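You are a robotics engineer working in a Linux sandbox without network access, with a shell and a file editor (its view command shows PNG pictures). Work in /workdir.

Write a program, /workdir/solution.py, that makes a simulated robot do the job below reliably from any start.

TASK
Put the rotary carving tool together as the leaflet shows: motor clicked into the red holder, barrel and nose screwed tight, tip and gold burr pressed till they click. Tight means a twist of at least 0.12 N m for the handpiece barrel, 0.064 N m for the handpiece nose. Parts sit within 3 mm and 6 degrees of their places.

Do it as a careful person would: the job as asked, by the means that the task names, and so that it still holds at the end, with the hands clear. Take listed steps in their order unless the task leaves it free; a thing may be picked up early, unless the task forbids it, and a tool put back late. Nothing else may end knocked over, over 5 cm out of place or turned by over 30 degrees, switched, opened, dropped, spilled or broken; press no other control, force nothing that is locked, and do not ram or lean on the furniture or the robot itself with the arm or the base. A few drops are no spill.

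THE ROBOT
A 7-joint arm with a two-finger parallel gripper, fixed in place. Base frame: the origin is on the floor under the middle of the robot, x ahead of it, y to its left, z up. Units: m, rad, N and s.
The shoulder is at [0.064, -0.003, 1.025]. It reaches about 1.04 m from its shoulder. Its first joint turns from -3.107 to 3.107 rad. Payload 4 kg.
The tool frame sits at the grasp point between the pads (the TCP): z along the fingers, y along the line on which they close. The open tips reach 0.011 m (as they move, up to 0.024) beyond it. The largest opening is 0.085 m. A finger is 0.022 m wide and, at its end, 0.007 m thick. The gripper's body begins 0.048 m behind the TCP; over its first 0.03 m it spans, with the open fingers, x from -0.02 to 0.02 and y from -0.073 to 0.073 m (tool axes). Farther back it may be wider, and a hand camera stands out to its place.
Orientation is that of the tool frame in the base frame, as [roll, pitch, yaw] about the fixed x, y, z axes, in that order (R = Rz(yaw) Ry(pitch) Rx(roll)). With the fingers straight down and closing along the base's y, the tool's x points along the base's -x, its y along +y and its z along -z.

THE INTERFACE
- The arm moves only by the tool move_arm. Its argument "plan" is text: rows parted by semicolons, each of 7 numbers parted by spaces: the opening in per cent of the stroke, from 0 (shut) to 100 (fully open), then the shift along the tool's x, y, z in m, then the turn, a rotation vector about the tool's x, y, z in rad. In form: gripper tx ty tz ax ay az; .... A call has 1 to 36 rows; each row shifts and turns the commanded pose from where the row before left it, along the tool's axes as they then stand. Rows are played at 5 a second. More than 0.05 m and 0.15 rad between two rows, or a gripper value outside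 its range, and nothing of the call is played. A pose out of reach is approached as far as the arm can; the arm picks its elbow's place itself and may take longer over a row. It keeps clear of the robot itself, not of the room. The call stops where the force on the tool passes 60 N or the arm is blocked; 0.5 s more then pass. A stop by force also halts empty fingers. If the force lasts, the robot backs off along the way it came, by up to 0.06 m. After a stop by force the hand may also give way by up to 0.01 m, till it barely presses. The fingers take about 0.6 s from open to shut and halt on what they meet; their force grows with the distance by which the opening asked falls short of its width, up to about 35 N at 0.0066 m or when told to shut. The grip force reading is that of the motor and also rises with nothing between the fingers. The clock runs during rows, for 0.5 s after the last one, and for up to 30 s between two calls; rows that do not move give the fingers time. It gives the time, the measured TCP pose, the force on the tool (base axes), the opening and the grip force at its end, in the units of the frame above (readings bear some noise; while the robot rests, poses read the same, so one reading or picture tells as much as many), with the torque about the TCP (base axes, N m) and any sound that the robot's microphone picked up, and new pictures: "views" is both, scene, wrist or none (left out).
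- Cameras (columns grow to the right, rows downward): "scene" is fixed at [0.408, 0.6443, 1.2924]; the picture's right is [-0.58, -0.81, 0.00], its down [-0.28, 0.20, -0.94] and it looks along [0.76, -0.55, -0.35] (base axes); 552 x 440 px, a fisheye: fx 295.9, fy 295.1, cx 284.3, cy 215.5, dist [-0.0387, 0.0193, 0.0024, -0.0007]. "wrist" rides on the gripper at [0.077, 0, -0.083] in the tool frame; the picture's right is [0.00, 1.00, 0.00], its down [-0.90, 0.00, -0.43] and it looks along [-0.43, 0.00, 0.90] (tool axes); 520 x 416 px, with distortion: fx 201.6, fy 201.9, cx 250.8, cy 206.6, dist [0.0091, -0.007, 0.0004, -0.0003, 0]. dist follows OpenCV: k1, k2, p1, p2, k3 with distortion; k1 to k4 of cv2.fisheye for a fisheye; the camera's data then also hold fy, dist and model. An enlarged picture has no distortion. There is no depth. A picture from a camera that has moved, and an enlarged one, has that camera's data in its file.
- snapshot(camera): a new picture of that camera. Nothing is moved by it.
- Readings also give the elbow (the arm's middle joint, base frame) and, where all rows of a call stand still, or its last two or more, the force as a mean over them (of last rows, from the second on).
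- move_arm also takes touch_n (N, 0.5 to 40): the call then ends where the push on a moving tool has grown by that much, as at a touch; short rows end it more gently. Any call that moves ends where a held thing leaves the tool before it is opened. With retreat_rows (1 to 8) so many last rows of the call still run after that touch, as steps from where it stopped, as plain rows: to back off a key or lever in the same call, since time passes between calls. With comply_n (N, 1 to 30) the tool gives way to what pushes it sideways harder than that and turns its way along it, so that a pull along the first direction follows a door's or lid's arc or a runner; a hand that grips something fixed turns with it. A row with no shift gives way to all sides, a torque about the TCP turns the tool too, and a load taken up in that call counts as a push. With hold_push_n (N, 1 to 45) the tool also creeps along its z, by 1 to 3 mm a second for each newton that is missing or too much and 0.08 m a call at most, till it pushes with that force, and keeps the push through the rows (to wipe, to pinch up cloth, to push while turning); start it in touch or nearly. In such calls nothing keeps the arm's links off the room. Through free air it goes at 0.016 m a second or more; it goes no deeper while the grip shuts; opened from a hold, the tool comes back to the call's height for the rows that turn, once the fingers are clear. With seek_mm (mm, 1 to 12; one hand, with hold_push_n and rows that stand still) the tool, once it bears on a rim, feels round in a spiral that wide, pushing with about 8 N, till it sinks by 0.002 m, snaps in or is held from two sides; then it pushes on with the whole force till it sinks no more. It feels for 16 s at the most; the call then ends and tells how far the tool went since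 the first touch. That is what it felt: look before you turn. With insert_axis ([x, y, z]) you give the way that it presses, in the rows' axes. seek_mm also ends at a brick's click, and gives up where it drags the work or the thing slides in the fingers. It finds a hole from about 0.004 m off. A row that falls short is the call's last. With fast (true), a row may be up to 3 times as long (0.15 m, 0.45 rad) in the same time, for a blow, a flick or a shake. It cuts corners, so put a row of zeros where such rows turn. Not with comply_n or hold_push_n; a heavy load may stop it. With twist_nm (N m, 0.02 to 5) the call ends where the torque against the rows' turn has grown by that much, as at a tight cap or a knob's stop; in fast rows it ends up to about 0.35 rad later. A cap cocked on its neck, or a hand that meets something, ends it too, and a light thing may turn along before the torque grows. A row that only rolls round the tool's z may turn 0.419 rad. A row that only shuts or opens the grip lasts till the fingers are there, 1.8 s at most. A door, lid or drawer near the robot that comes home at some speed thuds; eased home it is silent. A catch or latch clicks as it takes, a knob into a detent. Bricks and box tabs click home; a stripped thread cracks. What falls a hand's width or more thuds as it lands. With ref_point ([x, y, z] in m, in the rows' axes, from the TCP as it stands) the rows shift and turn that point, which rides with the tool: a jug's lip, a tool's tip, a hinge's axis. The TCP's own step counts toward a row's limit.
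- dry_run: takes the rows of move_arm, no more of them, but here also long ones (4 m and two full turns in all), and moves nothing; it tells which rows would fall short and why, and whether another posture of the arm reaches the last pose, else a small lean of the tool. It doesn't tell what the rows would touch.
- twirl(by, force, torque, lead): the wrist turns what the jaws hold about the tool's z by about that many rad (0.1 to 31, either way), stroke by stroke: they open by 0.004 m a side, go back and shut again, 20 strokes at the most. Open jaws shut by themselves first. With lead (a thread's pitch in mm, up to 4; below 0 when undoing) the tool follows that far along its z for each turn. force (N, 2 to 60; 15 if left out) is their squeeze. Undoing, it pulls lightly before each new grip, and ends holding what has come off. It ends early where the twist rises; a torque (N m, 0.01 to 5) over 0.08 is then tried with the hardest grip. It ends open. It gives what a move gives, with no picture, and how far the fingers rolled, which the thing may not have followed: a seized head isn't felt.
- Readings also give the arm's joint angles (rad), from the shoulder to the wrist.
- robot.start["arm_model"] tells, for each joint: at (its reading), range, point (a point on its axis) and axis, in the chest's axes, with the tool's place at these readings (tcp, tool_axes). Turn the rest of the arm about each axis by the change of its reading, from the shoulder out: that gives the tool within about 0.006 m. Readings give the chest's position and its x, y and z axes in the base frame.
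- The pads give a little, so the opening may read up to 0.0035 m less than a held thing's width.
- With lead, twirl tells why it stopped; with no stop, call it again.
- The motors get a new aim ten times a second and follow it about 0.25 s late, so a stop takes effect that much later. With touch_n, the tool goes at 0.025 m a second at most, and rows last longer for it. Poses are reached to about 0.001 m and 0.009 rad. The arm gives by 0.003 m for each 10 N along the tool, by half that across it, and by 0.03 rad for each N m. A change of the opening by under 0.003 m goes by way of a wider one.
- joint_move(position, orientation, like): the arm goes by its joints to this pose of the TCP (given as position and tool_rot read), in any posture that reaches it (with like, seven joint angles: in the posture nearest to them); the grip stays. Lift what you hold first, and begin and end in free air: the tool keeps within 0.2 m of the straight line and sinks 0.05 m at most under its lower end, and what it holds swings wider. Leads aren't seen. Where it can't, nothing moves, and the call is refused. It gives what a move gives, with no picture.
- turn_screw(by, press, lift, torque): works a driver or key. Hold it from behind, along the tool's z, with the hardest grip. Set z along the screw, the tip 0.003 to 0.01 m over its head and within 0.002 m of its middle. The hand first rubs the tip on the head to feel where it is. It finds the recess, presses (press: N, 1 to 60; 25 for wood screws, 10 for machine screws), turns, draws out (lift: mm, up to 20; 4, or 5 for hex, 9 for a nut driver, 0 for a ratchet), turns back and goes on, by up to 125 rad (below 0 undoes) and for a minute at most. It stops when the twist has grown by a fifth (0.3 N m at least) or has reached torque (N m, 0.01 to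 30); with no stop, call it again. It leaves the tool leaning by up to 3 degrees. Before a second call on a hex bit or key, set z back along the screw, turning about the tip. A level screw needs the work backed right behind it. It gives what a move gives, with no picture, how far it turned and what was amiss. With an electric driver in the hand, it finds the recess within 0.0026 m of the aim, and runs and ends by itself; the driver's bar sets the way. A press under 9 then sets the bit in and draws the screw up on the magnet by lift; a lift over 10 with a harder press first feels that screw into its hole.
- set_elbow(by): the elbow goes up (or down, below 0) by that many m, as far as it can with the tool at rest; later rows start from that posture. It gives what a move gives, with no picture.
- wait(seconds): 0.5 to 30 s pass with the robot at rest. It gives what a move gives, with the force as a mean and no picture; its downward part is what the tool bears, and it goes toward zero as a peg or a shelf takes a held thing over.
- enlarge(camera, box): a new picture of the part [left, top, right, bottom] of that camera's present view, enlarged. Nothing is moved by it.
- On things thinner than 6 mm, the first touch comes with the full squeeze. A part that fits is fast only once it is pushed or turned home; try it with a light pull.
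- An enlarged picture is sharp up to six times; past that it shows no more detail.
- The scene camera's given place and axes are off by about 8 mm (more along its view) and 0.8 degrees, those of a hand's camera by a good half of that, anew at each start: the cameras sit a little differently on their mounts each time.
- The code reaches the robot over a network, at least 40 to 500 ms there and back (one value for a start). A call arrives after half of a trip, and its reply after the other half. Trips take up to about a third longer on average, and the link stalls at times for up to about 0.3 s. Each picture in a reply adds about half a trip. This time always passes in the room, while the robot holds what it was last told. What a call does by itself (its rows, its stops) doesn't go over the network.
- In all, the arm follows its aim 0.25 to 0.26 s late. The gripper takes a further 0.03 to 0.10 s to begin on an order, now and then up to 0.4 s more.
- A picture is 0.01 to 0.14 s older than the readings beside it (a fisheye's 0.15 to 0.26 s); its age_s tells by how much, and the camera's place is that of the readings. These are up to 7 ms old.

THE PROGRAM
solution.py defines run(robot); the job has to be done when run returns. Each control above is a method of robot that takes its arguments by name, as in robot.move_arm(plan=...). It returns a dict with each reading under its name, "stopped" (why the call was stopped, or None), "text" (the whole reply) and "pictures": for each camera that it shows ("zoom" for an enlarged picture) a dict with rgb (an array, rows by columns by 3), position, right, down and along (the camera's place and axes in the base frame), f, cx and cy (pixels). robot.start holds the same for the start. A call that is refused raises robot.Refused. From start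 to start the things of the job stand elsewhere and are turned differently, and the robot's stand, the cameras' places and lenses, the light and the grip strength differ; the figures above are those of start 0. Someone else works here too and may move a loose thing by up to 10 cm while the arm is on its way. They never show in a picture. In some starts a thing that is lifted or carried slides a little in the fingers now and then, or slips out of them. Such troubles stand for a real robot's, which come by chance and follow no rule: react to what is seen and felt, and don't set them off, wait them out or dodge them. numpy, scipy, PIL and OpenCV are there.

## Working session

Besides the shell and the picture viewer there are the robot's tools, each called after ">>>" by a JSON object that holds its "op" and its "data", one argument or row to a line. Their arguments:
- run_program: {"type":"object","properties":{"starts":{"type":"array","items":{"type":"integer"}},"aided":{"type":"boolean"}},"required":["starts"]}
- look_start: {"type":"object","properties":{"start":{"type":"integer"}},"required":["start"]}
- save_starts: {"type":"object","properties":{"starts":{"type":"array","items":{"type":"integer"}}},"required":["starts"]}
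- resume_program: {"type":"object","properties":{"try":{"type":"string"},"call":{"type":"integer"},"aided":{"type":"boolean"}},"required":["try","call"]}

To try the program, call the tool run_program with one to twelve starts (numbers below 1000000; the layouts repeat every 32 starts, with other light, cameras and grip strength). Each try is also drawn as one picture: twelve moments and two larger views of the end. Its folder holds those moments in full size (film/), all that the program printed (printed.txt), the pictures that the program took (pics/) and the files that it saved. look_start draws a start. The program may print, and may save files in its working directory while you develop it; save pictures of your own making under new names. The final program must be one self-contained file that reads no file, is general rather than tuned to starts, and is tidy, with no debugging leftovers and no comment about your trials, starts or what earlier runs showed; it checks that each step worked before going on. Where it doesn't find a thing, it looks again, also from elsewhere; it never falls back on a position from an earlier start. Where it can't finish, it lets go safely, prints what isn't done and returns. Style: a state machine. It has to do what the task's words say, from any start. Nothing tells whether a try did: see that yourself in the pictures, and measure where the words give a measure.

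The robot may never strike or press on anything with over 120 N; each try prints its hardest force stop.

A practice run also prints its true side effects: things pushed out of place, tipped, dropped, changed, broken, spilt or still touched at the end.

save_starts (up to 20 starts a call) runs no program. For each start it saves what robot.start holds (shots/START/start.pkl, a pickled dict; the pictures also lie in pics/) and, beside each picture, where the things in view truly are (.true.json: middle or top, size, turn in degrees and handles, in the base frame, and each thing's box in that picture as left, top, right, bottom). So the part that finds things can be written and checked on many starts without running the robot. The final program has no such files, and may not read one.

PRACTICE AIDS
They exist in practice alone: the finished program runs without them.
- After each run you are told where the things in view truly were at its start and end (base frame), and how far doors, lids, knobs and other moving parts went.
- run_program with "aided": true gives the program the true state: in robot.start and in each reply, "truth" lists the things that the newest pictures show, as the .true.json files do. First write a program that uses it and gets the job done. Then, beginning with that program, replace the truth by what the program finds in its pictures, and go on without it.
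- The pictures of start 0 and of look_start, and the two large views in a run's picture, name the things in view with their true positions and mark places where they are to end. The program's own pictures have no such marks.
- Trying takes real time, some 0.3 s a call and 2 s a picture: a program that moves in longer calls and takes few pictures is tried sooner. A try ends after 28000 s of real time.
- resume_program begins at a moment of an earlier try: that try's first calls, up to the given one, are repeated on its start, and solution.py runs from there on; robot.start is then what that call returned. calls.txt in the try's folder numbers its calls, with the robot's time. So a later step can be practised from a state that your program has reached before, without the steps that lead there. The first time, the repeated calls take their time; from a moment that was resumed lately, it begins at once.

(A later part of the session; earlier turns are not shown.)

```bash
cd /workdir && cat src/f_find.py
```

```text
# ---------------------------------------------------------------- finding things

CELL = 0.048                # side of the squares in which the table is searched


def red_patches(view):
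    """Guesses at the holder's place, one for each lone red patch, by its direction and size."""
    rgb = cv2.GaussianBlur(view.rgb, (0, 0), 1).astype(float)
    red = ((rgb[..., 0] - rgb[..., 1]) / (rgb.sum(2) + 10) > 0.13).astype(np.uint8)
    _, _, stats, middles = cv2.connectedComponentsWithStats(red)
    guesses = []
    for (_, _, width, height, area), middle in zip(stats[1:], middles[1:]):
        ray = view.ray(middle)
        depth = view.focal * math.sqrt(0.0045 * (abs(ray[2]) + 0.2) / area)
        if 0.2 < depth < 0.9 and area > 0.35 * width * height and ray[2] < 0:
            guesses.append(view.camera.p + depth * ray)
    return sorted(guesses, key=lambda point: np.linalg.norm(point - view.camera.p))


def match_holder(view, guess):
    """The holder's pose near a guess that is rough along the line of sight, and its score."""
    sight = unit(guess - view.camera.p)
    axes = turn(swing(UP, sight)).T
    offsets = grid(span(12 * MM, 2 * MM), span(12 * MM, 2 * MM), span(0.09, 0.018)) @ axes
    guesses = [upright(guess - 0.015 * UP, yaw) for yaw in np.arange(0, math.pi, 0.07)]
    pose, _ = search(HOLDER, [view], guesses, offsets, 1.6 * MM)
    pose = refine(HOLDER, [view], pose, [0.03, 0.03, 0.03, 0, 0, 0.1], (2.0, 1.5, 1.0, 0.7))
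    return pose, agreement(HOLDER, [view], pose, slack=0.8 * MM)


def fit_mount(views, mount, holder):
    """Fit the camera's mount and the holder's pose to views of the holder from several sides."""
    shifts = grid(span(27 * MM, 1.8 * MM), span(27 * MM, 1.8 * MM), span(20 * MM, 10 * MM))
    placed = []
    for view in views:
        guesses = [holder.turned(UP * angle) for angle in span(0.05, 0.05)]
        pose, _ = search(HOLDER, [view], guesses, shifts @ view.camera.R.T, 1.4 * MM)
        placed.append(refine(HOLDER, [view], pose, [0.01] * 3 + [0.02] * 3, (1.5, 1.0, 0.6, 0.4)))

    def unpack(x):
        return mount * Pose(x[:3], turn(x[3:6])), holder.turned(UP * x[9]).shifted(x[6:9])

    def residuals(x):
        trial_mount, trial = unpack(x)
        errors = []
        for view, points, found, normal, weight in matches:
            view.camera = view.tool * trial_mount
            errors.append(((view.project(trial.apply(points)) - found) * normal).sum(1) * weight)
        return np.concatenate(errors)

    x = np.zeros(10)
    for reach in (0.4, 0.8, 0.5):
        matches = []
        for view, pose in zip(views, placed):
            points, tangents = visible_edges(HOLDER, pose, view)
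            pixels = max(1.5, reach * MM / view.pixel_size(pose.p))
            matches.append((view, pose.local(points), *view.snap(points, tangents, pixels)))
        x = solve(residuals, np.array([0.006] * 3 + [0.01] * 3 + [0.03] * 4), x, 12)
        residuals(x)
        placed = [unpack(x)[1]] * len(views)
    return unpack(x)


def colour_fit(shape, views, pose, level):
    """Share of the shape's tell-tale bands that have their colour, against the table's."""
    votes = []
    for view in views:
        table = np.median(view.colours(circle_edge(pose.p * [1, 1, 0] + level * UP, 0.05, 24)[0]), axis=0)
        toward = unit(pose.local(view.camera.p) * [1, 1, 0])
        for colour, radius, height in shape.marks:
            points = pose.apply([turn(UP * a) @ toward * radius + height * UP for a in (-0.6, 0, 0.6)])
            for red, green, blue in view.colours(points)[view.shows(points)] / (table + 1):
                votes.append({'dark': blue < 0.9, 'light': blue > 0.55,
                              'cream': red > 1.15 * blue and red > 0.9,
                              'gold': red > 1.7 * blue}[colour])
    return np.mean(votes) if votes else 1.0


def busy_spots(views, frame, depth, width):
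    """The places of a piece of the table where the views show many edges, the busiest first."""
    across = span(width, MM)
    points = frame.apply(grid(span(depth, MM), across, [8 * MM]))
    busy = 1.0
    for view in views:
        edges = (view.slope > max(3.0, 4 * view.grain)).astype(np.float32)
        pixels = view.project(points).reshape(-1, len(across), 2).astype(np.float32)
        busy = busy * (cv2.GaussianBlur(cv2.remap(edges, pixels, None, cv2.INTER_LINEAR), (0, 0), 7) + 0.02)
    peaks = (busy == cv2.dilate(busy, np.ones((31, 31), np.uint8))) & (busy > 0.06 ** len(views))
    return points[peaks.ravel()][np.argsort(-busy[peaks])] - 8 * MM * UP


def overlap(shape, pose, other, there):
    """Whether two parts would take up some of the same piece of the table."""
    heights = [np.linspace(MM, s.height - MM, 9) for s in (shape, other)]
    first, second = (p.apply(np.outer(h, UP))[:, :2] for p, h in zip((pose, there), heights))
    apart = np.linalg.norm(first[:, None] - second, axis=2)
    return (apart < 0.8 * (shape.radius_at(heights[0])[:, None] + other.radius_at(heights[1]))).any()


def swivelled(shape, pose, half, step):
    """The pose, and if it lies also turned a little either way on the table."""
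    middle = pose.apply(shape.middle)
    return [pose.turned(UP * angle, middle) for angle in (span(half, step) if pose.lies else [0])]


def fit_standing(shape, views, cells, floor):
    """The likeliest places of a standing part in square cells of the table, as (pose, score)."""
    offsets = grid(span(CELL / 2, 2.4 * MM), span(CELL / 2, 2.4 * MM), [0])
    rough = [search(shape, views, [cell], offsets @ cell.R.T, 1.7 * MM, floor) for cell in cells]
    fine = grid(span(3 * MM, 0.75 * MM), span(3 * MM, 0.75 * MM), [0])
    found = []
    for pose, _ in sorted(rough, key=lambda item: -item[1])[:6]:
        pose, _ = search(shape, views, [pose], fine, 0.8 * MM, floor)
        pose = refine(shape, views, pose, [2 * MM, 2 * MM, 0, 0, 0, 0], (1.2, 0.8), floor=floor)
        found.append((pose, agreement(shape, views, pose, floor, 0.8 * MM)))
    return found


def fit_fallen(shape, views, spot, propped):
    """The pose of a part that lies near the spot, flat on the table or propped up, and its score."""
    rests = [shape.fallen()]
    if propped:
        rests = [rests[0].shifted(UP * thing.height) for thing in (PLATE, BLOCK)]
        rests += [shape.fallen(pitch) for pitch in (-0.52, -0.35, -0.18, 0.18, 0.35, 0.52)]
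    headings = np.arange(0, 2 * math.pi, min(0.25, 7 * MM / shape.height))
    offsets = grid(span(CELL / 2, 2.4 * MM), span(CELL / 2, 2.4 * MM), [0])
    pose, _ = search(shape, views, [upright(spot, heading) * rest for heading in headings for rest in rests],
                     offsets, 1.7 * MM)
    middle = pose.apply(shape.middle)
    offsets = grid(span(3 * MM, 0.75 * MM), span(3 * MM, 0.75 * MM), span(3 * MM * propped, 1.5 * MM))
    fits = []
    for rough in (pose, pose.turned(UP * math.pi, middle)):
        axes = turn(UP * rough.heading)
        guesses = [guess.turned(axes[:, 1] * pitch, middle)
                   for guess in swivelled(shape, rough, 0.3, 0.04) for pitch in span(0.12 * propped, 0.04)]
        fine, _ = search(shape, views, guesses, offsets, 0.8 * MM)
        fine = refine(shape, views, fine, [2 * MM, 2 * MM, 2 * MM * propped, 0, 0.05 * propped, 0.05],
                      (1.2, 0.8, 0.5), axes)
        fits.append((fine, agreement(shape, views, fine)))
    return max(fits, key=lambda fit: fit[1])


def fit_loose(shape, views, spot):
    """The pose of a dropped part near the spot, however it came to rest, and its score."""
    flat, propped = (fit_fallen(shape, views, spot, propped) for propped in (False, True))
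    standing = fit_standing(shape, views, [Pose(spot), Pose(spot + UP * PLATE.height), Pose(spot + UP * BLOCK.height)],
                            -math.inf)
    return max([flat, (propped[0], propped[1] - 0.05), *standing], key=lambda fit: fit[1])


def fit_on_table(part, views, place, within, floor):
    """Fit the part near the place where it is thought to stand or lie: pose and score."""
    shape = part.keyed
    offsets = grid(span(within, 0.6 * MM), span(within, 0.6 * MM), [0])
    if place.lies:
        place, _ = search(part.shape, views, swivelled(shape, place, 0.2, 0.02), offsets, 0.6 * MM)
        turns = [0.05, 0, 0.05]
    else:
        turns = [0.03, 0.03, 0.05] if part.stored else [0, 0, 0.05]
    rolls = span(math.pi / 6, 0.04) if shape is KEYED_MOTOR else [0]
    pose, _ = search(shape, views, [place.turned(place.axis * roll) for roll in rolls], offsets, 0.6 * MM, floor)
    pose = refine(shape, views, pose, [2 * MM, 2 * MM, 0, *turns], axes=turn(UP * pose.heading), floor=floor)
    return pose, agreement(shape, views, pose, floor)


def between_pads(held):
    """A pose in the tool frame, set straight and centred as the closing pads leave it."""
    axis = unit(held.axis * [1, 0, 1])
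    return Pose(held.p * [1, 0, 1], turn(swing(held.axis, axis)) @ held.R)


def fit_held(shape, views, expected):
    """The pose of the part in the fingers, which may have slid or swung there, and its score.

    Pictures tell little about depth, so a slide is believed only if it fits clearly better.
    """
    tool = views[0].tool
    pivot = tool.apply(UP * (finger_reach(views[0].width) - PAD_PIVOT))
    slides = np.arange(-7 * MM, 0.02, 0.7 * MM)

    def fit(across, along, swung, sigmas, prior=None):
        guesses = [expected.turned(tool.R[:, 1] * angle, pivot) for angle in span(swung, 0.015)]
        offsets = grid(span(across, 0.7 * MM), span(0.5 * MM, 0.5 * MM), along)
        pose, _ = search(shape, views, guesses, offsets @ tool.R.T, 0.6 * MM)
        pose = refine(shape, views, pose, [*sigmas, 0.01, 0.03, 0.03], axes=tool.R, prior=prior, pivot=pivot)
        return pose, agreement(shape, views, pose)

    best = fit(0, [0], 0.03, (0.05 * MM, MM, 0.05 * MM), expected)
    for across, swung, freedom, gain in ((0, 0.03, 0.1 * MM, 0.03), (7 * MM, 0.48, MM, 0.06)):
        if best[1] < 0.55 or not across:
            other = fit(across, slides, swung, (freedom, MM, MM))
            best = other if other[1] > best[1] + gain else best
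    return best


def fit_on_stack(part, view, seat):
    """The part's pose on the axis of its seat, at whatever height it rests, and its score."""
    floor = seat.p[2] + part.sunk
    heights = np.arange(-3 * MM, part.entry - part.seat + 3 * MM, 0.4 * MM)
    offsets = grid(span(0.4 * MM, 0.4 * MM), span(0.4 * MM, 0.4 * MM), heights)
    pose, _ = search(part.shape, [view], [seat], offsets, 0.5 * MM, floor)
    centred = seat.shifted(UP * (pose.p[2] - seat.p[2]))
    sideways = np.cross(UP, unit((view.camera.p - seat.p) * [1, 1, 0]))
    pose = refine(part.shape, [view], pose, [0.03 * MM, MM, 2 * MM, 0.01, 0.003, 0], (0.8, 0.5, 0.35),
                  np.stack([np.cross(sideways, UP), sideways, UP], 1), floor, centred)
    return pose, agreement(part.shape, [view], pose, floor)
```

```bash
cd /workdir && cat src/a_geom.py src/b_shapes.py
```

```text
"""Assemble the rotary carving tool in its red holder, in the order of the leaflet.

Every part is known by its turned profile.  The profile's edges are matched to enlarged
pictures of the hand camera, which is first calibrated on the holder.  A state machine
then takes each part through look, grasp, carry, insert, fasten and verify.
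Units are m, rad and N; the profiles are written in mm.
"""
import collections
import contextlib
import copy
import math
from dataclasses import dataclass

import cv2
import numpy as np
from scipy.spatial.transform import Rotation

MM = 0.001
UP = np.array([0.0, 0.0, 1.0])


# ---------------------------------------------------------------- geometry

def turn(vector):
    """Rotation matrix of a rotation vector."""
    return cv2.Rodrigues(np.asarray(vector, float))[0]


def turn_vector(matrix):
    return Rotation.from_matrix(matrix).as_rotvec()


def unit(vector):
    return vector / (np.linalg.norm(vector, axis=-1, keepdims=True) + 1e-12)


def wrap(angle, period=2 * math.pi):
    return (angle + period / 2) % period - period / 2


def swing(source, goal):
    """Shortest rotation vector that takes one unit vector to another."""
    axis = np.cross(source, goal)
    return unit(axis) * math.atan2(np.linalg.norm(axis), source @ goal)


def grid(*axes):
    return np.stack(np.meshgrid(*axes, indexing='ij'), -1).reshape(-1, len(axes))


def span(half, step):
    count = int(round(half / step))
    return np.arange(-count, count + 1) * step


class Pose:
    """A rigid placement: position p and rotation matrix R."""

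    def __init__(self, p, R=None):
        self.p = np.array(p, float)
        self.R = np.eye(3) if R is None else np.array(R, float)

    def __mul__(self, other):
        return Pose(self.apply(other.p), self.R @ other.R)

    def inverse(self):
        return Pose(-self.R.T @ self.p, self.R.T)

    def apply(self, points):
        return np.asarray(points, float) @ self.R.T + self.p

    def local(self, points):
        return (np.asarray(points, float) - self.p) @ self.R

    def shifted(self, offset):
        return Pose(self.p + offset, self.R)

    def turned(self, vector, pivot=None):
        Q = turn(vector)
        pivot = self.p if pivot is None else pivot
        return Pose(pivot + Q @ (self.p - pivot), Q @ self.R)

    @property
    def axis(self):
        return self.R[:, 2]

    @property
    def tilt(self):
        return math.acos(np.clip(self.R[2, 2], -1, 1))

    @property
    def yaw(self):
        return math.atan2(self.R[1, 0], self.R[0, 0])

    @property
    def lies(self):
        """Whether the z axis is far from the vertical."""
        return abs(self.R[2, 2]) < 0.8

    @property
    def heading(self):
        """The way that the z axis points if it lies."""
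        return math.atan2(self.R[1, 2], self.R[0, 2]) if self.lies else 0.0


def upright(point, yaw=0.0):
    return Pose(point, turn([0, 0, yaw]))


FINGERS_DOWN = np.diag([-1.0, 1.0, -1.0])


def hand_down(yaw, lean=0.0):
    """Tool rotation with the camera looking along `yaw` and the fingers leaning that way."""
    return turn([0, 0, yaw]) @ turn([0, -lean, 0]) @ FINGERS_DOWN


def split_hand(R):
    """Inverse of hand_down for any lean: (yaw, lean vector in the base frame)."""
    lean = swing(-UP, R[:, 2])
    flat = turn(-lean) @ R @ FINGERS_DOWN
    return math.atan2(flat[1, 0], flat[0, 0]), lean


# ---------------------------------------------------------------- shapes

def circle_edge(centre, radius, count):
    angle = (np.arange(count) + 0.5) * 2 * math.pi / count
    out = np.stack([np.cos(angle), np.sin(angle), 0 * angle], 1)
    return centre + radius * out, np.cross(UP, out)


def line_edge(start, end, count):
    part = (np.arange(count)[:, None] + 0.7) / (count + 0.4)
    return start + (end - start) * part, np.tile(unit(end - start), (count, 1))


def hexagon(radius, height, phase):
    angle = phase + np.arange(7) * math.pi / 3
    return np.stack([radius * np.cos(angle), radius * np.sin(angle), 0 * angle + height], 1)


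class Shape:
    """A solid of revolution about its z axis, with the foot at z = 0.

    profile: (radius, height) of the outline from the foot up; rims: (radius, height) of
    the circles that show as edges; marks: (colour, radius, height) of tell-tale bands;
    bore: radius of a hole that can be seen through.
    """

    def __init__(self, profile, rims, marks=(), bore=-1.0):
        self.bore = bore * MM
        self.profile = np.array(profile, float) * MM
        self.rims = np.array(rims, float).reshape(-1, 2) * MM
        self.marks = [(colour, r * MM, z * MM) for colour, r, z in marks]
        self.height = self.profile[-1, 1]
        self.radius = self.profile[:, 0].max()
        self.middle = UP * self.height / 2

    def radius_at(self, heights):
        levels = self.profile[:, 1] + np.arange(len(self.profile)) * 1e-9
        return np.interp(heights, levels, self.profile[:, 0], left=0, right=0)

    def fallen(self, pitch=None):
        """Its pose on its side, at rest or pitched, with its middle over the origin and its top toward +x."""
        heights = np.linspace(0, self.height, 200)
        balance = np.average(heights, weights=self.radius_at(heights) ** 2)
        pitches = np.c_[span(0.25, 0.001) if pitch is None else [pitch]]
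        radii, levels = self.profile.T
        lifts = (radii * np.cos(pitches) - (levels - balance) * np.sin(pitches)).max(1)
        R = turn([0, math.pi / 2 - pitches[lifts.argmin(), 0], 0])
        return Pose([-(R @ self.middle)[0], 0, lifts.min() - balance * R[2, 2]], R)

    def hides(self, points, eye, margin=-0.15 * MM):
        """Which of the points (own frame) the solid hides from the eye."""
        way = unit(eye - points)
        nearest = -((points - self.middle) * way).sum(1)
        reach = math.hypot(self.radius, self.height / 2) + MM
        steps = np.maximum(nearest[:, None] + span(reach, MM), 0.8 * MM)
        ray = points[:, None] + way[:, None] * steps[..., None]
        radius, out = self.radius_at(ray[..., 2]), np.hypot(ray[..., 0], ray[..., 1])
        return ((out < radius + margin) & (out > self.bore - margin) & (radius > 0)).any(1)

    def contours(self, eye, gap):
        """The lines along which the side turns away from the eye."""
        away, bearing = math.hypot(eye[0], eye[1]), math.atan2(eye[1], eye[0])
        found = []
        for (r0, z0), (r1, z1) in zip(self.profile[:-1], self.profile[1:]):
            if z1 - z0 < 1.5 * MM:
                continue
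            cosine = (r0 + (r1 - r0) / (z1 - z0) * (eye[2] - z0)) / max(away, 1e-6)
            if abs(cosine) > 0.95:
                continue
            count = max(1, round((z1 - z0) * away / np.linalg.norm(eye) / gap))
            for angle in (bearing + math.acos(cosine), bearing - math.acos(cosine)):
                out = np.array([math.cos(angle), math.sin(angle), 0])
                found.append(line_edge(r0 * out + z0 * UP, r1 * out + z1 * UP, count))
        return found

    def extras(self, eye, gap):
        return []

    def surface(self):
        heights = np.linspace(0.1 * MM, self.height - 0.1 * MM, 2 + round(self.height / (5 * MM)))
        return np.concatenate([circle_edge(z * UP, self.radius_at(z), 12)[0] for z in heights])

    def edges(self, eye):
        """Points and tangents (own frame) of all edges that the eye can see."""
        gap = float(np.clip(math.sqrt(self.radius * self.height) / 16, 0.7 * MM, 1.8 * MM))
        found = self.contours(eye, gap) + self.extras(eye, gap)
        found += [circle_edge(z * UP, r, max(18, round(5.5 * r / gap))) for r, z in self.rims]
        points, tangents = (np.concatenate(column) for column in zip(*found))
        seen = ~self.hides(points, eye)
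        return points[seen], tangents[seen]


class KeyedMotor(Shape):
    """The motor with the edges of its hexagonal foot; a flat faces along its x."""

    def contours(self, eye, gap):
        return [(points, tangents) for points, tangents in super().contours(eye, gap)
                if points[0, 2] > 20 * MM]

    def extras(self, eye, gap):
        corners = hexagon(13.72 * MM, 1.8 * MM, math.pi / 6)
        facing = [(eye - a) @ (a + b) > 0 for a, b in zip(corners[:-1], corners[1:])]
        found = []
        for k in range(6):
            if facing[k]:
                found.append(line_edge(corners[k], corners[k + 1], 10))
            if facing[k] or facing[k - 1]:
                found.append(line_edge(corners[k], corners[k] + UP * 17 * MM, 10))
        return found


class BallBurr(Shape):
    BALL, RADIUS = 47 * MM, 4.97 * MM

    def extras(self, eye, gap):
        points, tangents = circle_edge(np.zeros(3), self.RADIUS, 30)
        facing = turn(swing(UP, unit(eye - self.BALL * UP)))
        return [(points @ facing.T + self.BALL * UP, tangents @ facing.T)]


class Holder(Shape):
    """The red holder; its x is the plate's long side and faces a flat of the socket."""

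    def contours(self, eye, gap):
        return []

    def extras(self, eye, gap):
        corners = hexagon(14.25 * MM, self.height, math.pi / 6)
        socket = [line_edge(a, b, 9) for a, b in zip(corners[:-1], corners[1:])]
        bolts = [circle_edge(np.array([x, y, 14.75]) * MM, 4.35 * MM, 14)
                 for x in (-38, 38) for y in (-22, 22)]
        return socket + bolts


class Panel:
    """A thing that is known by one rectangular face: a corner and two sides, in mm."""

    def __init__(self, corner, side, other):
        self.corner, self.side, self.other = (np.array(v, float) * MM for v in (corner, side, other))
        self.height = self.corner[2] + self.other[2]

    def edges(self, eye):
        corners = [self.corner + a * self.side + b * self.other
                   for a, b in ((0, 0), (1, 0), (1, 1), (0, 1), (0, 0))]
        found = [line_edge(a, b, 40) for a, b in zip(corners[:-1], corners[1:])]
        return tuple(np.concatenate(column) for column in zip(*found))

    def surface(self):
        shares = grid(np.linspace(0, 1, 29), np.linspace(0, 1, 15))
        return self.corner + shares @ [self.side, self.other]


HOLDER = Holder([(22.4, 0), (22.4, 33)], [(22.4, 33)])
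PLATE = Panel((-46, -30, 14), (92, 0, 0), (0, 60, 0))
BLOCK = Panel((-58, -22, 20), (116, 0, 0), (0, 44, 0))
BLOCK_PITCH = 40 * MM       # from the middle hole to the outer ones
LEAFLET = Panel((0, -210, 2), (0, 420, 0), (190, 0, 262))

MOTOR_FORM = ([(11.8, 0), (11.8, 1.4), (12.6, 20), (13.7, 20), (13.7, 58), (13.9, 58), (13.9, 62),
               (9, 62), (9, 68.2), (8.2, 69), (2.5, 69), (2.5, 78), (1.6, 79)],
              [(13.9, 58.1), (13.85, 61.8), (8.95, 62), (8.25, 69), (2.5, 69.1), (1.65, 79)],
              [('dark', 13.7, 28), ('dark', 13.7, 40), ('dark', 13.7, 52)])
MOTOR = Shape(*MOTOR_FORM)
KEYED_MOTOR = KeyedMotor(*MOTOR_FORM)
COUPLING = Shape([(6.4, 0), (6.4, 19.6), (6, 20)], [(6.35, 0.4), (6.37, 19.6), (3.3, 20)],
                 [('cream', 4.8, 20), ('cream', 6.4, 15)])
SPINDLE = Shape([(2.5, 0), (2.5, 9), (6.5, 9), (6.5, 15), (5, 15), (5, 24), (6.6, 24),
                 (6.6, 29), (3.55, 32.3), (3.55, 76.5), (3.2, 77)],
                [(6.6, 10.3), (6.55, 13.7), (6.6, 25.4), (6.6, 28.3), (3.2, 76.9), (2.45, 77)],
                [('gold', 6.5, 12), ('gold', 6.5, 26.8)])
BARREL = Shape([(13.8, 0), (13.8, 9.4), (10.6, 10), (10.6, 39.7), (8.95, 40.5), (8.95, 47.3), (8.2, 48)],
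               [(13.8, 0.5), (13.75, 9.3), (10.6, 10.2), (10.5, 39.8), (8.2, 48), (6.95, 48)],
               [('dark', 13.8, 5), ('light', 10.6, 22), ('light', 10.6, 32)])
RING = Shape([(13.5, 0), (13.5, 28), (12.9, 29)], [(13.45, 0.7), (12.95, 28.9), (11.4, 29), (11.05, 0.35)],
             [('dark', 13.5, 8), ('dark', 13.5, 16), ('dark', 13.5, 24)], bore=11.05)
NOSE = Shape([(12.8, 0), (12.8, 8.5), (10.4, 15.5), (7.65, 46), (5, 46), (5, 50)],
             [(12.8, 0.1), (7.55, 46), (5, 50), (3.9, 50)],
             [('dark', 12.8, 5), ('dark', 9.9, 22), ('dark', 8.4, 38)])
TIP = Shape([(7.55, 0), (7.55, 8), (5.6, 10)], [(7.6, 0.15), (7.6, 8), (5.6, 10), (3.95, 10)])
BURR = BallBurr([(0.9, 0), (1.45, 0.6), (1.45, 42.2), (3.2, 43.2), (4.4, 44.6), (4.9, 46), (5, 47),
                 (4.9, 48), (4.4, 49.4), (3.2, 50.8), (0.1, 52)], [(1.45, 0.6)],
                [('gold', 4.6, 49), ('gold', 3.2, 50.8)])
TAPER_BURR = Shape([(4.5, 0), (4.5, 58)], [])


@dataclass(eq=False)
class Part:
    """One step of the leaflet.  Heights are those of the part's foot above the table."""

    name: str
    shape: Shape
    fastening: str          # 'slide', 'click' or 'screw'
    seat: float             # height when it is home
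    entry: float            # height at which it first comes near what is built
    play: float             # how far above the seat it rests before it is pressed or screwed
    grip: float             # the fingertips' height above the foot
    hold: float             # how far from the foot it can be pinched
    width: float            # between the fingers
    stored: float = 0.0     # height at which it stands ready
    sunk: float = -1.0      # how much of it is hidden when it is home
    torque: float = 0.0

    @property
    def keyed(self):
        """The shape with the edges that tell how it is turned."""
        return KEYED_MOTOR if self.shape is MOTOR else self.shape


PARTS = [
    Part('motor', MOTOR, 'click', 0.012, 0.033, 0.004, 0.029, 0.056, 0.0276, sunk=0.022),
    Part('coupling', COUPLING, 'slide', 0.081, 0.091, 0.0, 0.005, 0.017, 0.0127),
    Part('spindle', SPINDLE, 'slide', 0.0925, 0.101, 0.0, 0.036, 0.070, 0.0070, stored=0.011, sunk=0.009),
    Part('barrel', BARREL, 'screw', 0.074, 0.1695, 0.0032, 0.029, 0.038, 0.0214, torque=0.18),
    Part('lock ring', RING, 'slide', 0.0845, 0.1695, 0.0, 0.018, 0.026, 0.0272),
    Part('nose', NOSE, 'screw', 0.114, 0.1695, 0.0034, 0.003, 0.009, 0.0257, torque=0.10),
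    Part('tip', TIP, 'click', 0.160, 0.1695, 0.001, 0.002, 0.008, 0.0150),
    Part('gold burr', BURR, 'click', 0.149, 0.170, 0.003, 0.035, 0.048, 0.0100, stored=0.004, sunk=0.024),
]


def stack_height(parts):
    """Height over the table of the holder with these parts in it."""
    return max([HOLDER.height] + [part.seat + part.shape.height for part in parts])


# ---------------------------------------------------------------- the hand's own shape

STROKE = 0.085
PAD_HALF = 0.011            # half the width of a pad
PAD_PIVOT = 5 * MM          # back from the fingertips; here the pads cross the part's axis


def finger_reach(width):
    """How far the fingertips stand beyond the TCP at this opening."""
    return math.sqrt(0.0571 ** 2 - (width / 2 - 0.0049) ** 2) - 0.0328


def hand_boxes(width):
    """Boxes (low corner, high corner; tool frame) of the fingers and the palm."""
    tip, inner = finger_reach(width), width / 2
    finger = [((-PAD_HALF, inner, tip - 0.038), (PAD_HALF, inner + 0.0075, tip)),
              ((-0.008, inner + 0.007, tip - 0.038), (0.008, inner + 0.016, tip - 0.003)),
              ((-0.014, inner + 0.001, tip - 0.056), (0.014, inner + 0.030, tip - 0.035)),
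              ((-0.020, 0.006 + inner / 2, -0.078), (0.020, 0.050 + 0.55 * inner, tip - 0.046))]
    boxes = []
    for (x0, y0, z0), (x1, y1, z1) in finger:
        boxes += [((x0, y0, z0), (x1, y1, z1)), ((x0, -y1, z0), (x1, -y0, z1))]
    return np.array(boxes + [((-0.020, -0.045, -0.078), (0.020, 0.045, -0.048))])


WRIST_BOXES = np.array([((-0.062, -0.048, -0.150), (0.045, 0.048, -0.075)),
                        ((-0.050, -0.050, -0.360), (0.050, 0.050, -0.150)),
                        ((0.040, -0.022, -0.125), (0.102, 0.022, -0.070)),
                        ((0.040, -0.048, -0.180), (0.078, 0.048, -0.135))])


def boxes_hide(boxes, points, eye):
    """Which points lie behind one of the boxes as seen from the eye (all in one frame)."""
    way = points - eye
    way = np.where(np.abs(way) < 1e-9, 1e-9, way)[:, None, None]
    ends = (boxes[None] - eye) / way
    enter, leave = ends.min(2).max(2), ends.max(2).min(2)
    return ((enter < leave) & (enter < 1) & (leave > 0)).any(1)


def box_distance(boxes, points):
    """Distance from each point to the nearest box."""
    outside = np.maximum(boxes[None, :, 0] - points[:, None], points[:, None] - boxes[None, :, 1])
    return np.linalg.norm(np.maximum(outside, 0), axis=2).min(1)
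```

```bash
cd /workdir && cat src/d_arm.py src/e_eye.py; cat dev/t22.py dev/mk.sh dev/drop2.py dev/hook.py; cat /tmp/ed.py
```

```text
# ---------------------------------------------------------------- arm

class Arm:
    """Moves the tool to poses of the base frame and keeps the latest readings."""

    ROLL_LIMIT = 2.85       # of the last joint, with a margin
    REACH = 0.722           # from the shoulder to the wrist, with the elbow still bent
    WRIST = 0.3095          # from the TCP back to the wrist
    UPPER_ARM, FOREARM = 0.421, 0.314
    ROW_TURN = 0.14

    def __init__(self, robot):
        self.robot = robot
        self.opening = STROKE
        self.heard = ''
        self.aim = None
        self.take(robot.start)
        model = robot.start['arm_model']
        chest = np.array(robot.start['chest position'])
        self.shoulder = chest + [*model['point'][0][:2], model['point'][1][2]]

    def take(self, reply):
        self.reply = reply
        self.stopped = reply['stopped']
        self.tool = Pose(reply['position'], Rotation.from_euler('xyz', reply['tool_rot']).as_matrix())
        self.width = reply['gripper_width']
        self.joints = reply['joint angles']
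        self.force = np.array(reply.get('mean force', reply['ft_force']), float)
        self.heard += ' '.join(line for line in reply['text'].split('\n') if line.startswith('heard'))
        if self.aim is None or np.linalg.norm(turn_vector(self.aim @ self.tool.R.T)) > 0.011:
            self.aim = self.tool.R

    def bearing(self, point):
        return math.atan2(point[1] - self.shoulder[1], point[0] - self.shoulder[0])

    def wrist(self, pose):
        """From the shoulder to the wrist with the tool at this pose."""
        return pose.p - self.WRIST * pose.axis - self.shoulder

    def stretch(self, pose):
        return np.linalg.norm(self.wrist(pose))

    def bend(self, pose):
        """Angle between forearm and tool at this pose, with the elbow up."""
        way, length = unit(self.wrist(pose)), self.stretch(pose)
        along = min((self.UPPER_ARM ** 2 - self.FOREARM ** 2 + length ** 2) / (2 * length), self.UPPER_ARM)
        elbow = way * along + unit(UP - way * way[2]) * math.sqrt(self.UPPER_ARM ** 2 - along ** 2)
        return math.acos(unit(way * length - elbow) @ pose.axis)

    def slant(self, pose):
        """How far the camera's side of the hand is turned from outward: about the last joint's angle."""
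        return wrap(split_hand(pose.R)[0] + math.pi - self.bearing(pose.p))

    def yaw_to(self, pose):
        """The change of yaw to this pose, the way round that the last joint allows."""
        change = split_hand(pose.R)[0] - split_hand(self.aim)[0]
        if self.tool.lies or pose.lies:
            return wrap(change)
        rough = self.slant(pose) - self.joints[6] + self.bearing(pose.p) - self.bearing(self.tool.p)
        return rough + wrap(change - rough)

    def reaches(self, pose):
        """Whether the arm can take the pose; a level hand is to point slantwise outward, camera up."""
        if self.stretch(pose) > self.REACH:
            return False
        if not pose.lies:
            return abs(self.slant(pose)) < self.ROLL_LIMIT
        return (pose.R[2, 0] > 0 and 0.6 < abs(self.slant(pose)) < 1.65
                and math.hypot(*self.wrist(pose)[:2]) > 0.31 and self.bend(pose) < 1.9)

    def effort(self, pose):
        """How awkward the pose is, and how far the wrist has to roll to get there."""
        return (2 * (math.pi - pose.tilt) + 0.04 * abs(self.yaw_to(pose))
                + 0.3 * pose.lies * abs(abs(self.slant(pose)) - 1.0))

    def within_reach(self, pose, height):
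        """The pose raised to this height, and drawn toward the shoulder as far as needed."""
        pose = pose.shifted(UP * (height - pose.p[2]))
        inward = unit((self.shoulder - pose.p) * [1, 1, 0])
        poses = [pose.shifted(inward * way) for way in np.arange(0, 0.2, 0.004)]
        return next((pose for pose in poses if self.stretch(pose) <= self.REACH), poses[-1])

    def play(self, steps, **options):
        """Play rows of (shift, turn) at the present opening; ends at the first stop."""
        percent = 100 * float(np.clip(self.opening / STROKE, 0, 1))
        for first in range(0, len(steps), 36):
            rows = steps[first:first + 36]
            for row in rows:
                self.aim = self.aim @ turn(row[3:])
            plan = '; '.join(' '.join('%.5f' % v for v in (percent, *row)) for row in rows)
            self.take(self.robot.move_arm(plan=plan, **options))
            if self.stopped:
                break
        return not self.stopped

    def move(self, goal, step=0.04, rest=0, **options):
        """Go in a straight line, rolling the way that the last joint allows."""
        yaw, lean = split_hand(self.aim)
        goal_yaw, goal_lean = split_hand(goal.R)
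        change = wrap(goal_yaw - yaw)
        if abs(change) > 0.2:
            change = self.yaw_to(goal)
        way = goal.p - self.tool.p
        angle = abs(change) + np.linalg.norm(goal_lean - lean)
        count = max(1, math.ceil(np.linalg.norm(way) / step), math.ceil(angle / self.ROW_TURN))
        weights = [1.0] if count == 1 else [0.4] + [1.0] * (count - 1) + [0.6]
        rows, R, done = [], self.aim, 0.0
        for weight in weights:
            share = weight / count
            done += share
            following = turn(lean + (goal_lean - lean) * done) @ hand_down(yaw + change * done)
            rows.append([*(R.T @ way * share), *turn_vector(R.T @ following)])
            R = following
        return self.play(rows + [[0] * 6] * rest, **options)

    def hang(self, pose, height):
        """Go to this height over the pose with its yaw but the fingers down, and put the elbow up."""
        if not self.move(self.within_reach(Pose(pose.p, hand_down(split_hand(pose.R)[0])), height)):
            return False
        with contextlib.suppress(self.robot.Refused):
            self.take(self.robot.set_elbow(by=0.3))
        return True

    def is_flipped(self):
        """Whether the shoulder or the wrist is bent the other way, where joints soon meet their ends."""
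        return min(self.joints[1], self.joints[5]) < 0

    def unflip(self):
        """Take the usual posture at the present pose of the tool, which must be in free air."""
        usual = [self.bearing(self.tool.p), 0.6, 0.0, 1.3, 0.0, 1.2, self.slant(self.tool)]
        with contextlib.suppress(self.robot.Refused):
            self.take(self.robot.joint_move(position=self.reply['position'],
                                            orientation=self.reply['tool_rot'], like=usual))

    def shift(self, offset, **options):
        return self.move(Pose(self.tool.p + offset, self.aim), **options)

    def settle(self, goal, point=(0, 0, 0), tolerance=0.4 * MM, tries=8):
        """Correct until a point that rides with the tool lies where the goal puts it."""
        self.move(goal, step=0.02, rest=2)
        for _ in range(tries):
            error = goal.apply(point) - self.tool.apply(point)
            if math.hypot(error[0], error[1]) <= tolerance and abs(error[2]) <= 0.8 * MM:
                break
            self.shift(error, rest=2)
        return np.linalg.norm(goal.apply(point) - self.tool.apply(point)) < 2 * MM

    def grip(self, opening, rest=2):
        self.opening = opening
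        self.play([[0] * 6] * (1 + rest))

    def push(self, force, seconds, **options):
        """Creep straight down until the tool pushes with this force."""
        rows = [[0] * 6] * int(np.clip(5 * seconds, 2, 36))
        down = [float(v) for v in self.tool.R.T @ -UP]
        return self.play(rows, hold_push_n=force, insert_axis=down, **options)

    def twirl(self, **options):
        self.take(self.robot.twirl(**options))
        self.aim, self.opening = self.tool.R, self.width


# ---------------------------------------------------------------- hand camera

class Eye:
    """The hand camera: its mount on the tool, and enlarged pictures of places."""

    def __init__(self, robot, arm):
        self.robot, self.arm = robot, arm
        lens = robot.start['pictures']['wrist']
        self.size = np.array(lens['rgb'].shape[1::-1])
        self.focal, self.centre = lens['f'], np.array([lens['cx'], lens['cy']])
        u, _, vt = np.linalg.svd(np.stack([lens[k] for k in ('right', 'down', 'along')], 1))
        self.mount = arm.tool.inverse() * Pose(lens['position'], u @ vt)

    def enlarge(self, middle, zoom):
        size = np.round(self.size / zoom)
        corner = np.round(np.clip(middle - size / 2, 0, self.size - size))
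        box = [int(v) for v in (*corner, *(corner + size))]
        return self.robot.enlarge(camera='wrist', box=box)['pictures']['zoom']

    def frame(self, points, margin):
        """Corners of the box of the plain picture around the points and a margin (m)."""
        seen = (self.arm.tool * self.mount).local(np.atleast_2d(points))
        depth = np.maximum(seen[:, 2:], 0.02)
        pixels = seen[:, :2] / depth * self.focal + self.centre
        border = margin * self.focal / depth
        return (np.clip((pixels - border).min(0), 0, self.size - 1),
                np.clip((pixels + border).max(0), 1, self.size))

    def view(self, picture, points):
        return View(picture, self.arm.tool, self.arm.width, self.mount, np.atleast_2d(points).mean(0))

    def close_up(self, points, margin):
        """One picture, enlarged as far as still holds the points."""
        low, high = self.frame(points, margin)
        zoom = float(np.clip((self.size / np.maximum(high - low, 1)).min(), 1.25, 6))
        return self.view(self.enlarge((low + high) / 2, zoom), points)

    def mosaic(self, points, zoom):
        """Enlarged pictures of the region of the points, joined into one."""
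        low, high = self.frame(points, 0)
        tile = self.size / zoom - 6
        counts = np.ceil((high - low) / tile).astype(int)
        centre = (self.centre - low) * zoom
        rgb = np.zeros((*np.ceil((high - low) * zoom).astype(int)[::-1], 3), np.uint8)
        for cell in grid(*(np.arange(count) for count in counts)):
            picture = self.enlarge(low + (cell + 0.5) * (high - low) / counts, zoom)
            scale = self.focal * zoom / picture['f']
            shift = centre - scale * np.array([picture['cx'], picture['cy']])
            cv2.warpAffine(picture['rgb'], np.c_[scale * np.eye(2), shift], rgb.shape[1::-1], rgb,
                           cv2.INTER_CUBIC, cv2.BORDER_TRANSPARENT)
        return self.view({'rgb': rgb, 'f': self.focal * zoom, 'cx': centre[0], 'cy': centre[1]}, points)

    def pose_to_see(self, point, height, yaw, lean=0.0, aside=0.0, below=0.0):
        """Tool pose at this TCP height that has the point so many rad off the picture's middle."""
        R = hand_down(yaw, lean)
        sight = R @ self.mount.R @ [math.tan(aside), -math.tan(below), 1]
        offset = R @ self.mount.p
        camera = point + sight * (height + offset[2] - point[2]) / sight[2]
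        return Pose(camera - offset, R)
exec(open('/workdir/dev/lib.py').read())
class R: pass
st=pickle.load(open(glob.glob('/workdir/shots/*/start.pkl')[0],'rb')); r=R(); r.start=st
job=Job(r); arm=job.arm
for run in sys.argv[1:]:
  D=load(run); ids=[i for i,e in enumerate(D['log']) if e['state']=='survey']; H=[i for i,e in enumerate(D['log']) if e['state']=='hunt'][-3:]
  part=[p for p in PARTS if p.name==D['log'][ids[-1]]['part']][0]; cache='/tmp/sc_%s.pkl'%run
  s=job.scene=Scene(Pose(*D['holder']),arm.shoulder); s.built=PARTS[:PARTS.index(part)]
  if not os.path.exists(cache):
    s.update([mkview(D,i) for i in ids[:2]],part); V=[mkview(D,i) for i in (H or ids[2:4])]
    t=np.array(D['log'][ids[-1]]['truth'][list(NAMES)[PARTS.index(part)]]['centre']); t[2]=s.table
    place,sc=fit_loose(part.shape,V,t); s.places[part]=place
    pickle.dump(({PARTS.index(p):(q.p,q.R) for p,q in s.places.items()},(s.block.p,s.block.R),(s.leaflet.p,s.leaflet.R)),open(cache,'wb'))
  P,b,l=pickle.load(open(cache,'rb')); s.places={PARTS[k]:Pose(*v) for k,v in P.items()}; s.block=Pose(*b); s.leaflet=Pose(*l)
  t0=time.time(); g=job.plan_grasp(part,s.built); t1=time.time(); job.make_room()
  place=s.places[part]
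  print(run,part.name,g and (place.local((grip_frame(part,place)*g.stance).p)[2],round(math.pi-g.stance.tilt,2),g.opening,g.final,clearance(grip_frame(part,place)*g.stance,g.opening,s.obstacles(s.built,part))),'move first:',job.part.name,'%.1f %.1f s'%(t1-t0,time.time()-t1))
cd /workdir; cat src/[a-h]_*.py > final.py; if [ "$1" = final ]; then cp final.py solution.py; else cat final.py dev/hook.py $@ > solution.py; fi; python3 -c "exec(open('/workdir/solution.py').read())"
# let go at a random point of the carry
DONE = set(); RNG = []; PLAN = {}
_pl2 = Arm.play
def _play2(self, steps, **o):
    j = NOW['job']
    if NOW['state'] == 'carry' and j.part.name in POOL_ and j.part not in DONE and j.held:
        if not RNG: RNG.append(np.random.default_rng(int(abs(j.eye.mount.p[1]) * 1e9) % 100000))
        k = PLAN.setdefault(j.part, int(RNG[0].integers(0, 13)))
        if k < len(steps):
            DONE.add(j.part)
            percent = 100 * (j.part.width + 0.005) / STROKE
            for row in steps: self.aim = self.aim @ turn(row[3:])
            rows = [(0 if i < k else percent, *row) for i, row in enumerate(steps)] + [(percent, 0, 0, 0, 0, 0, 0)] * 3
            self.take(self.robot.move_arm(plan='; '.join(' '.join('%.5f' % v for v in r) for r in rows[:36])))
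            SEQ.append('DROP%d' % (1e3 * (self.tool.apply(j.held.p)[2] - j.scene.table)))
            _pl2(self, [[0] * 6] * 5)
            return False
        PLAN[j.part] -= len(steps)
    return _pl2(self, steps, **o)
Arm.play = _play2
_hu = Job.hunt
SAID = set()
def _hunt(self):
    t = NOW['truth'].get(TRUE[self.part.name])
    if t and self.part in DONE and self.part not in SAID: SAID.add(self.part); SEQ.append('(%d %s)' % (t['tilt'], np.int32(np.round((np.array(t['centre']) - self.scene.holder.p) * 1e3))))
    if t and t['centre'][2] < 0.6: raise Trouble('FLOOR')
    if self.tries[self.part, 'find the part'] > 4: raise Trouble('NOT FOUND')
    return _hu(self)
Job.hunt = _hunt


# ---- development hooks
import pickle, time, traceback, zlib
np.set_printoptions(suppress=True, linewidth=200, precision=2)
LOG = []; NOW = {'job': None, 'state': '', 'truth': {}}
TRUE = dict(zip([p.name for p in PARTS], ['handpiece motor', 'drive coupling', 'collet spindle', 'handpiece barrel', 'ribbed lock ring', 'handpiece nose', 'nose tip', 'gold ball burr']))
def say(*a):
    with open('log.txt', 'a') as f: print(*a, file=f)
_vi = View.__init__
def _view(self, picture, tool, width, mount, subject):
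    _vi(self, picture, tool, width, mount, subject); j = NOW['job']; self.id = len(LOG)
    pic = {k: picture[k] for k in ('f', 'cx', 'cy')}; pic['png'] = cv2.imencode('.png', picture['rgb'])[1]
    LOG.append(dict(subject=subject, pic=pic, tool=(tool.p, tool.R), width=width, mount=(mount.p, mount.R), state=NOW['state'], part=j.part.name,
                    held=j.held and (j.held.p, j.held.R), truth=dict(NOW['truth']), fits=[]))
View.__init__ = _view
def _truth(reply):
    for t in reply.get('truth') or []: NOW['truth'][t['name']] = t
_en = Eye.enlarge
def _enlarge(self, middle, zoom):
    size = np.round(self.size / zoom); corner = np.round(np.clip(middle - size / 2, 0, self.size - size))
    r = self.robot.enlarge(camera='wrist', box=[int(v) for v in (*corner, *(corner + size))]); _truth(r); return r['pictures']['zoom']
Eye.enlarge = _enlarge
SH = {id(v): k for k, v in list(globals().items()) if isinstance(v, (Shape, Panel))}
_rf = refine
def refine(shape, views, pose, *a, **k):
    out = _rf(shape, views, pose, *a, **k)
    if NOW['state'] not in ('survey', 'calibrate', 'find_holder', 'hunt'):
        j = NOW['job']; t = NOW['truth'].get(TRUE[j.part.name]); v = views[-1]; fl = k.get('floor', -math.inf)
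        LOG[v.id]['fits'].append((SH.get(id(shape)), out.p, out.R, fl))
        say('      fit', v.id, SH.get(id(shape)), 'moved(tool)', (out.p - pose.p) @ v.tool.R * 1e3, 'tilt', out.axis[:2] * 57.3, 'rel holder', (out.p - j.scene.holder.p) * 1e3, 'score %.2f' % agreement(shape, [v], out, fl),
            *(['| true err', (out.apply(UP * shape.height / 2) - t['centre']) * 1e3, 'tilt', t['tilt'], 'dyaw %.1f' % wrap(math.degrees(out.yaw) - t['yaw'], 60)] if t else []))
    return out
_fh = fit_held
def fit_held(shape, views, expected):
    pose, score = _fh(shape, views, expected); view = views[-1]; j = NOW['job']; t = NOW['truth'].get(TRUE[j.part.name])
    LOG[view.id]['fits'].append((SH.get(id(shape)), pose.p, pose.R, -math.inf))
    d = (pose.p - expected.p) @ view.tool.R * 1e3; r = turn_vector(pose.R @ expected.R.T) @ view.tool.R * 57.3
    say('      HELD', view.id, j.part.name, 'moved', d, 'turned', r, 'score %.2f' % score, *(['true slide', (t['centre'] - expected.apply(UP * shape.height / 2)) @ view.tool.R * 1e3, 'tilt', t['tilt']] if t else []))
    if np.linalg.norm(d) > 1.5: SEQ.append('SLID%.1f' % np.linalg.norm(d))
    return pose, score
_fs = fit_on_stack
def fit_on_stack(part, view, seat):
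    pose, score = _fs(part, view, seat)
    say('      STACK', part.name, (pose.p - seat.p) * 1e3, 'score %.2f' % score, 'fast', NOW['job'].fast)
    return pose, score
_pl = Arm.play
def _play(self, steps, **o):
    p0 = self.tool.p; self.heard, h = '', self.heard
    ok = _pl(self, steps, **o); j = NOW['job']
    if 'seek_mm' in o: SEQ.append('SEEK')
    if o or self.stopped or self.heard or (j.held and NOW['state'] in ('lift', 'carry') and abs(self.width - j.part.width) > .002):
        say('      play', len(steps), {k: v for k, v in o.items() if k != 'insert_axis'}, 'went', (self.tool.p - p0) * 1e3, 'F', self.force, 'w %.4f' % self.width,
            *(['foot', (self.tool.apply(j.held.p) - j.scene.on_axis(j.part.seat).p) * 1e3] if j.held else []), self.stopped or '', self.heard)
    self.heard = h + self.heard
    return ok
Arm.play = _play
_tw = Arm.twirl
def _twirl(self, **o):
    p0 = self.tool.p; _tw(self, **o)
    say('      twirl', o, 'went', (self.tool.p - p0) * 1e3, [l for l in self.reply['text'].split('\n') if l.split(':')[0] not in ('position', 'tool_rot', 'grasp_force', 'joint angles', 'elbow', 'chest position', 'chest axes', 'pictures')])
Arm.twirl = _twirl
_up = Scene.update
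def _update(self, views, wanted):
    global OPT; OPT = []; t0 = time.process_time()
    out = _up(self, views, wanted); say('      update cpu %.0f' % (time.process_time() - t0))
    for p in PARTS:
        if p in self.built: continue
        t = NOW['truth'].get(TRUE[p.name]); q = self.places.get(p)
        say('      seen', p.name, q and q.p * 1e3, q and q.lies and 'LIES', np.array(sorted([o[0] * (-1 if o[2].lies else 1) for o in OPT if o[1] is p], key=abs)[::-1][:5]), *(['err', (q.apply(UP * p.shape.height / 2) - t['centre']) * 1e3, 'tilt', t['tilt']] if t and q else [t and (t['centre'], t['tilt'])]))
    say('      leaflet', self.leaflet.apply([0.0965, 0, 0]) * 1e3, NOW['truth'].get('carving tool leaflet', {}).get('centre'), 'block', self.block and self.block.p * 1e3, NOW['truth'].get('burr block', {}).get('centre'))
    return out
Scene.update = _update
_si = Scene.sightings
def _sightings(self, views, part):
    f = _si(self, views, part); OPT.extend(f); return f
Scene.sightings = _sightings
_fo = Arm.hang
def _hang(self, goal, h):
    ok = _fo(self, goal, h); say('      hang', ok, goal.p * 1e3, 'axis', goal.axis, 'j', np.array(self.reply['joint angles']), self.stopped or ''); return ok
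Arm.hang = _hang
def _loose(name):
    f = globals()[name]
    def g(shape, views, *a):
        t0 = time.process_time(); out = f(shape, views, *a); j = NOW['job']; t = NOW['truth'].get(TRUE[j.part.name])
        if NOW['state'] == 'hunt':
            for pose, sc in out if name == 'fit_standing' else [out]:
                say('     ', name, views[0].id, 'score %.2f col %.2f tilt %.0f z %.1f' % (sc, colour_fit(shape, views, pose, j.scene.table), math.degrees(pose.tilt), (pose.p[2] - j.scene.table) * 1e3), *(['err', (pose.apply(shape.middle) - t['centre']) * 1e3, t['tilt']] if t else []), 'cpu %.0f' % (time.process_time() - t0))
        return out
    globals()[name] = g
_loose('fit_fallen'); _loose('fit_standing')
def _state(name):
    f = getattr(Job, name)
    def g(self):
        NOW['state'] = name; a = self.arm
        say('%s %s t=%.0f' % (name.upper(), self.part.name, a.reply['t']), 'tool', a.tool.p * 1e3, 'j', np.array(a.reply['joint angles']), 'elb %.2f' % a.reply['elbow'][2], 'w %.4f' % a.width, 'table %.4f' % (self.scene.table if self.scene else 0), *(['stance', self.plan.stance.p * 1e3, 'lean %.2f' % (math.pi - self.plan.stance.tilt), self.plan.opening, self.plan.final] if name == 'grasp' else []))
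        SEQ.append({'approach': '|' + self.part.name + ('~' if self.scene and self.part in self.scene.places and self.scene.places[self.part].lies else ''), 'inspect': 'INSP', 'recover': 'LOST', 'make_room': '', 'hunt': 'HUNT' if self.spots else ''}.get(name, name[:3]))
        return f(self)
    setattr(Job, name, g)
SEQ = []
for _n in STATES_ if 'STATES_' in globals() else 'find_holder calibrate touch put_back survey approach grasp lift carry align insert press screw release verify recover finish set_down make_room draw_out inspect hunt'.split():
    if hasattr(Job, _n): _state(_n)
def run(robot):
    job = NOW['job'] = Job(robot); t0 = time.process_time()
    try: job.run()
    except Exception: say(traceback.format_exc()); print(traceback.format_exc()[-600:])
    print(' '.join(filter(None, SEQ[5:])).replace('gra lif car ali ins', '*').replace(' rel ver', '.'), 'cpu %.0f' % (time.process_time() - t0))
    s = job.scene
    pickle.dump(dict(log=LOG, mount=(job.eye.mount.p, job.eye.mount.R), holder=s and (s.holder.p, s.holder.R)), open('d.pkl', 'wb'))
def sub(f,a,b):
    s=open(f).read(); assert s.count(a)==1,(f,a,s.count(a)); open(f,'w').write(s.replace(a,b))
def cut(f,a,b,new):
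    s=open(f).read(); i=s.index(a); j=s.index(b,i); open(f,'w').write(s[:i]+new+s[j:])
```

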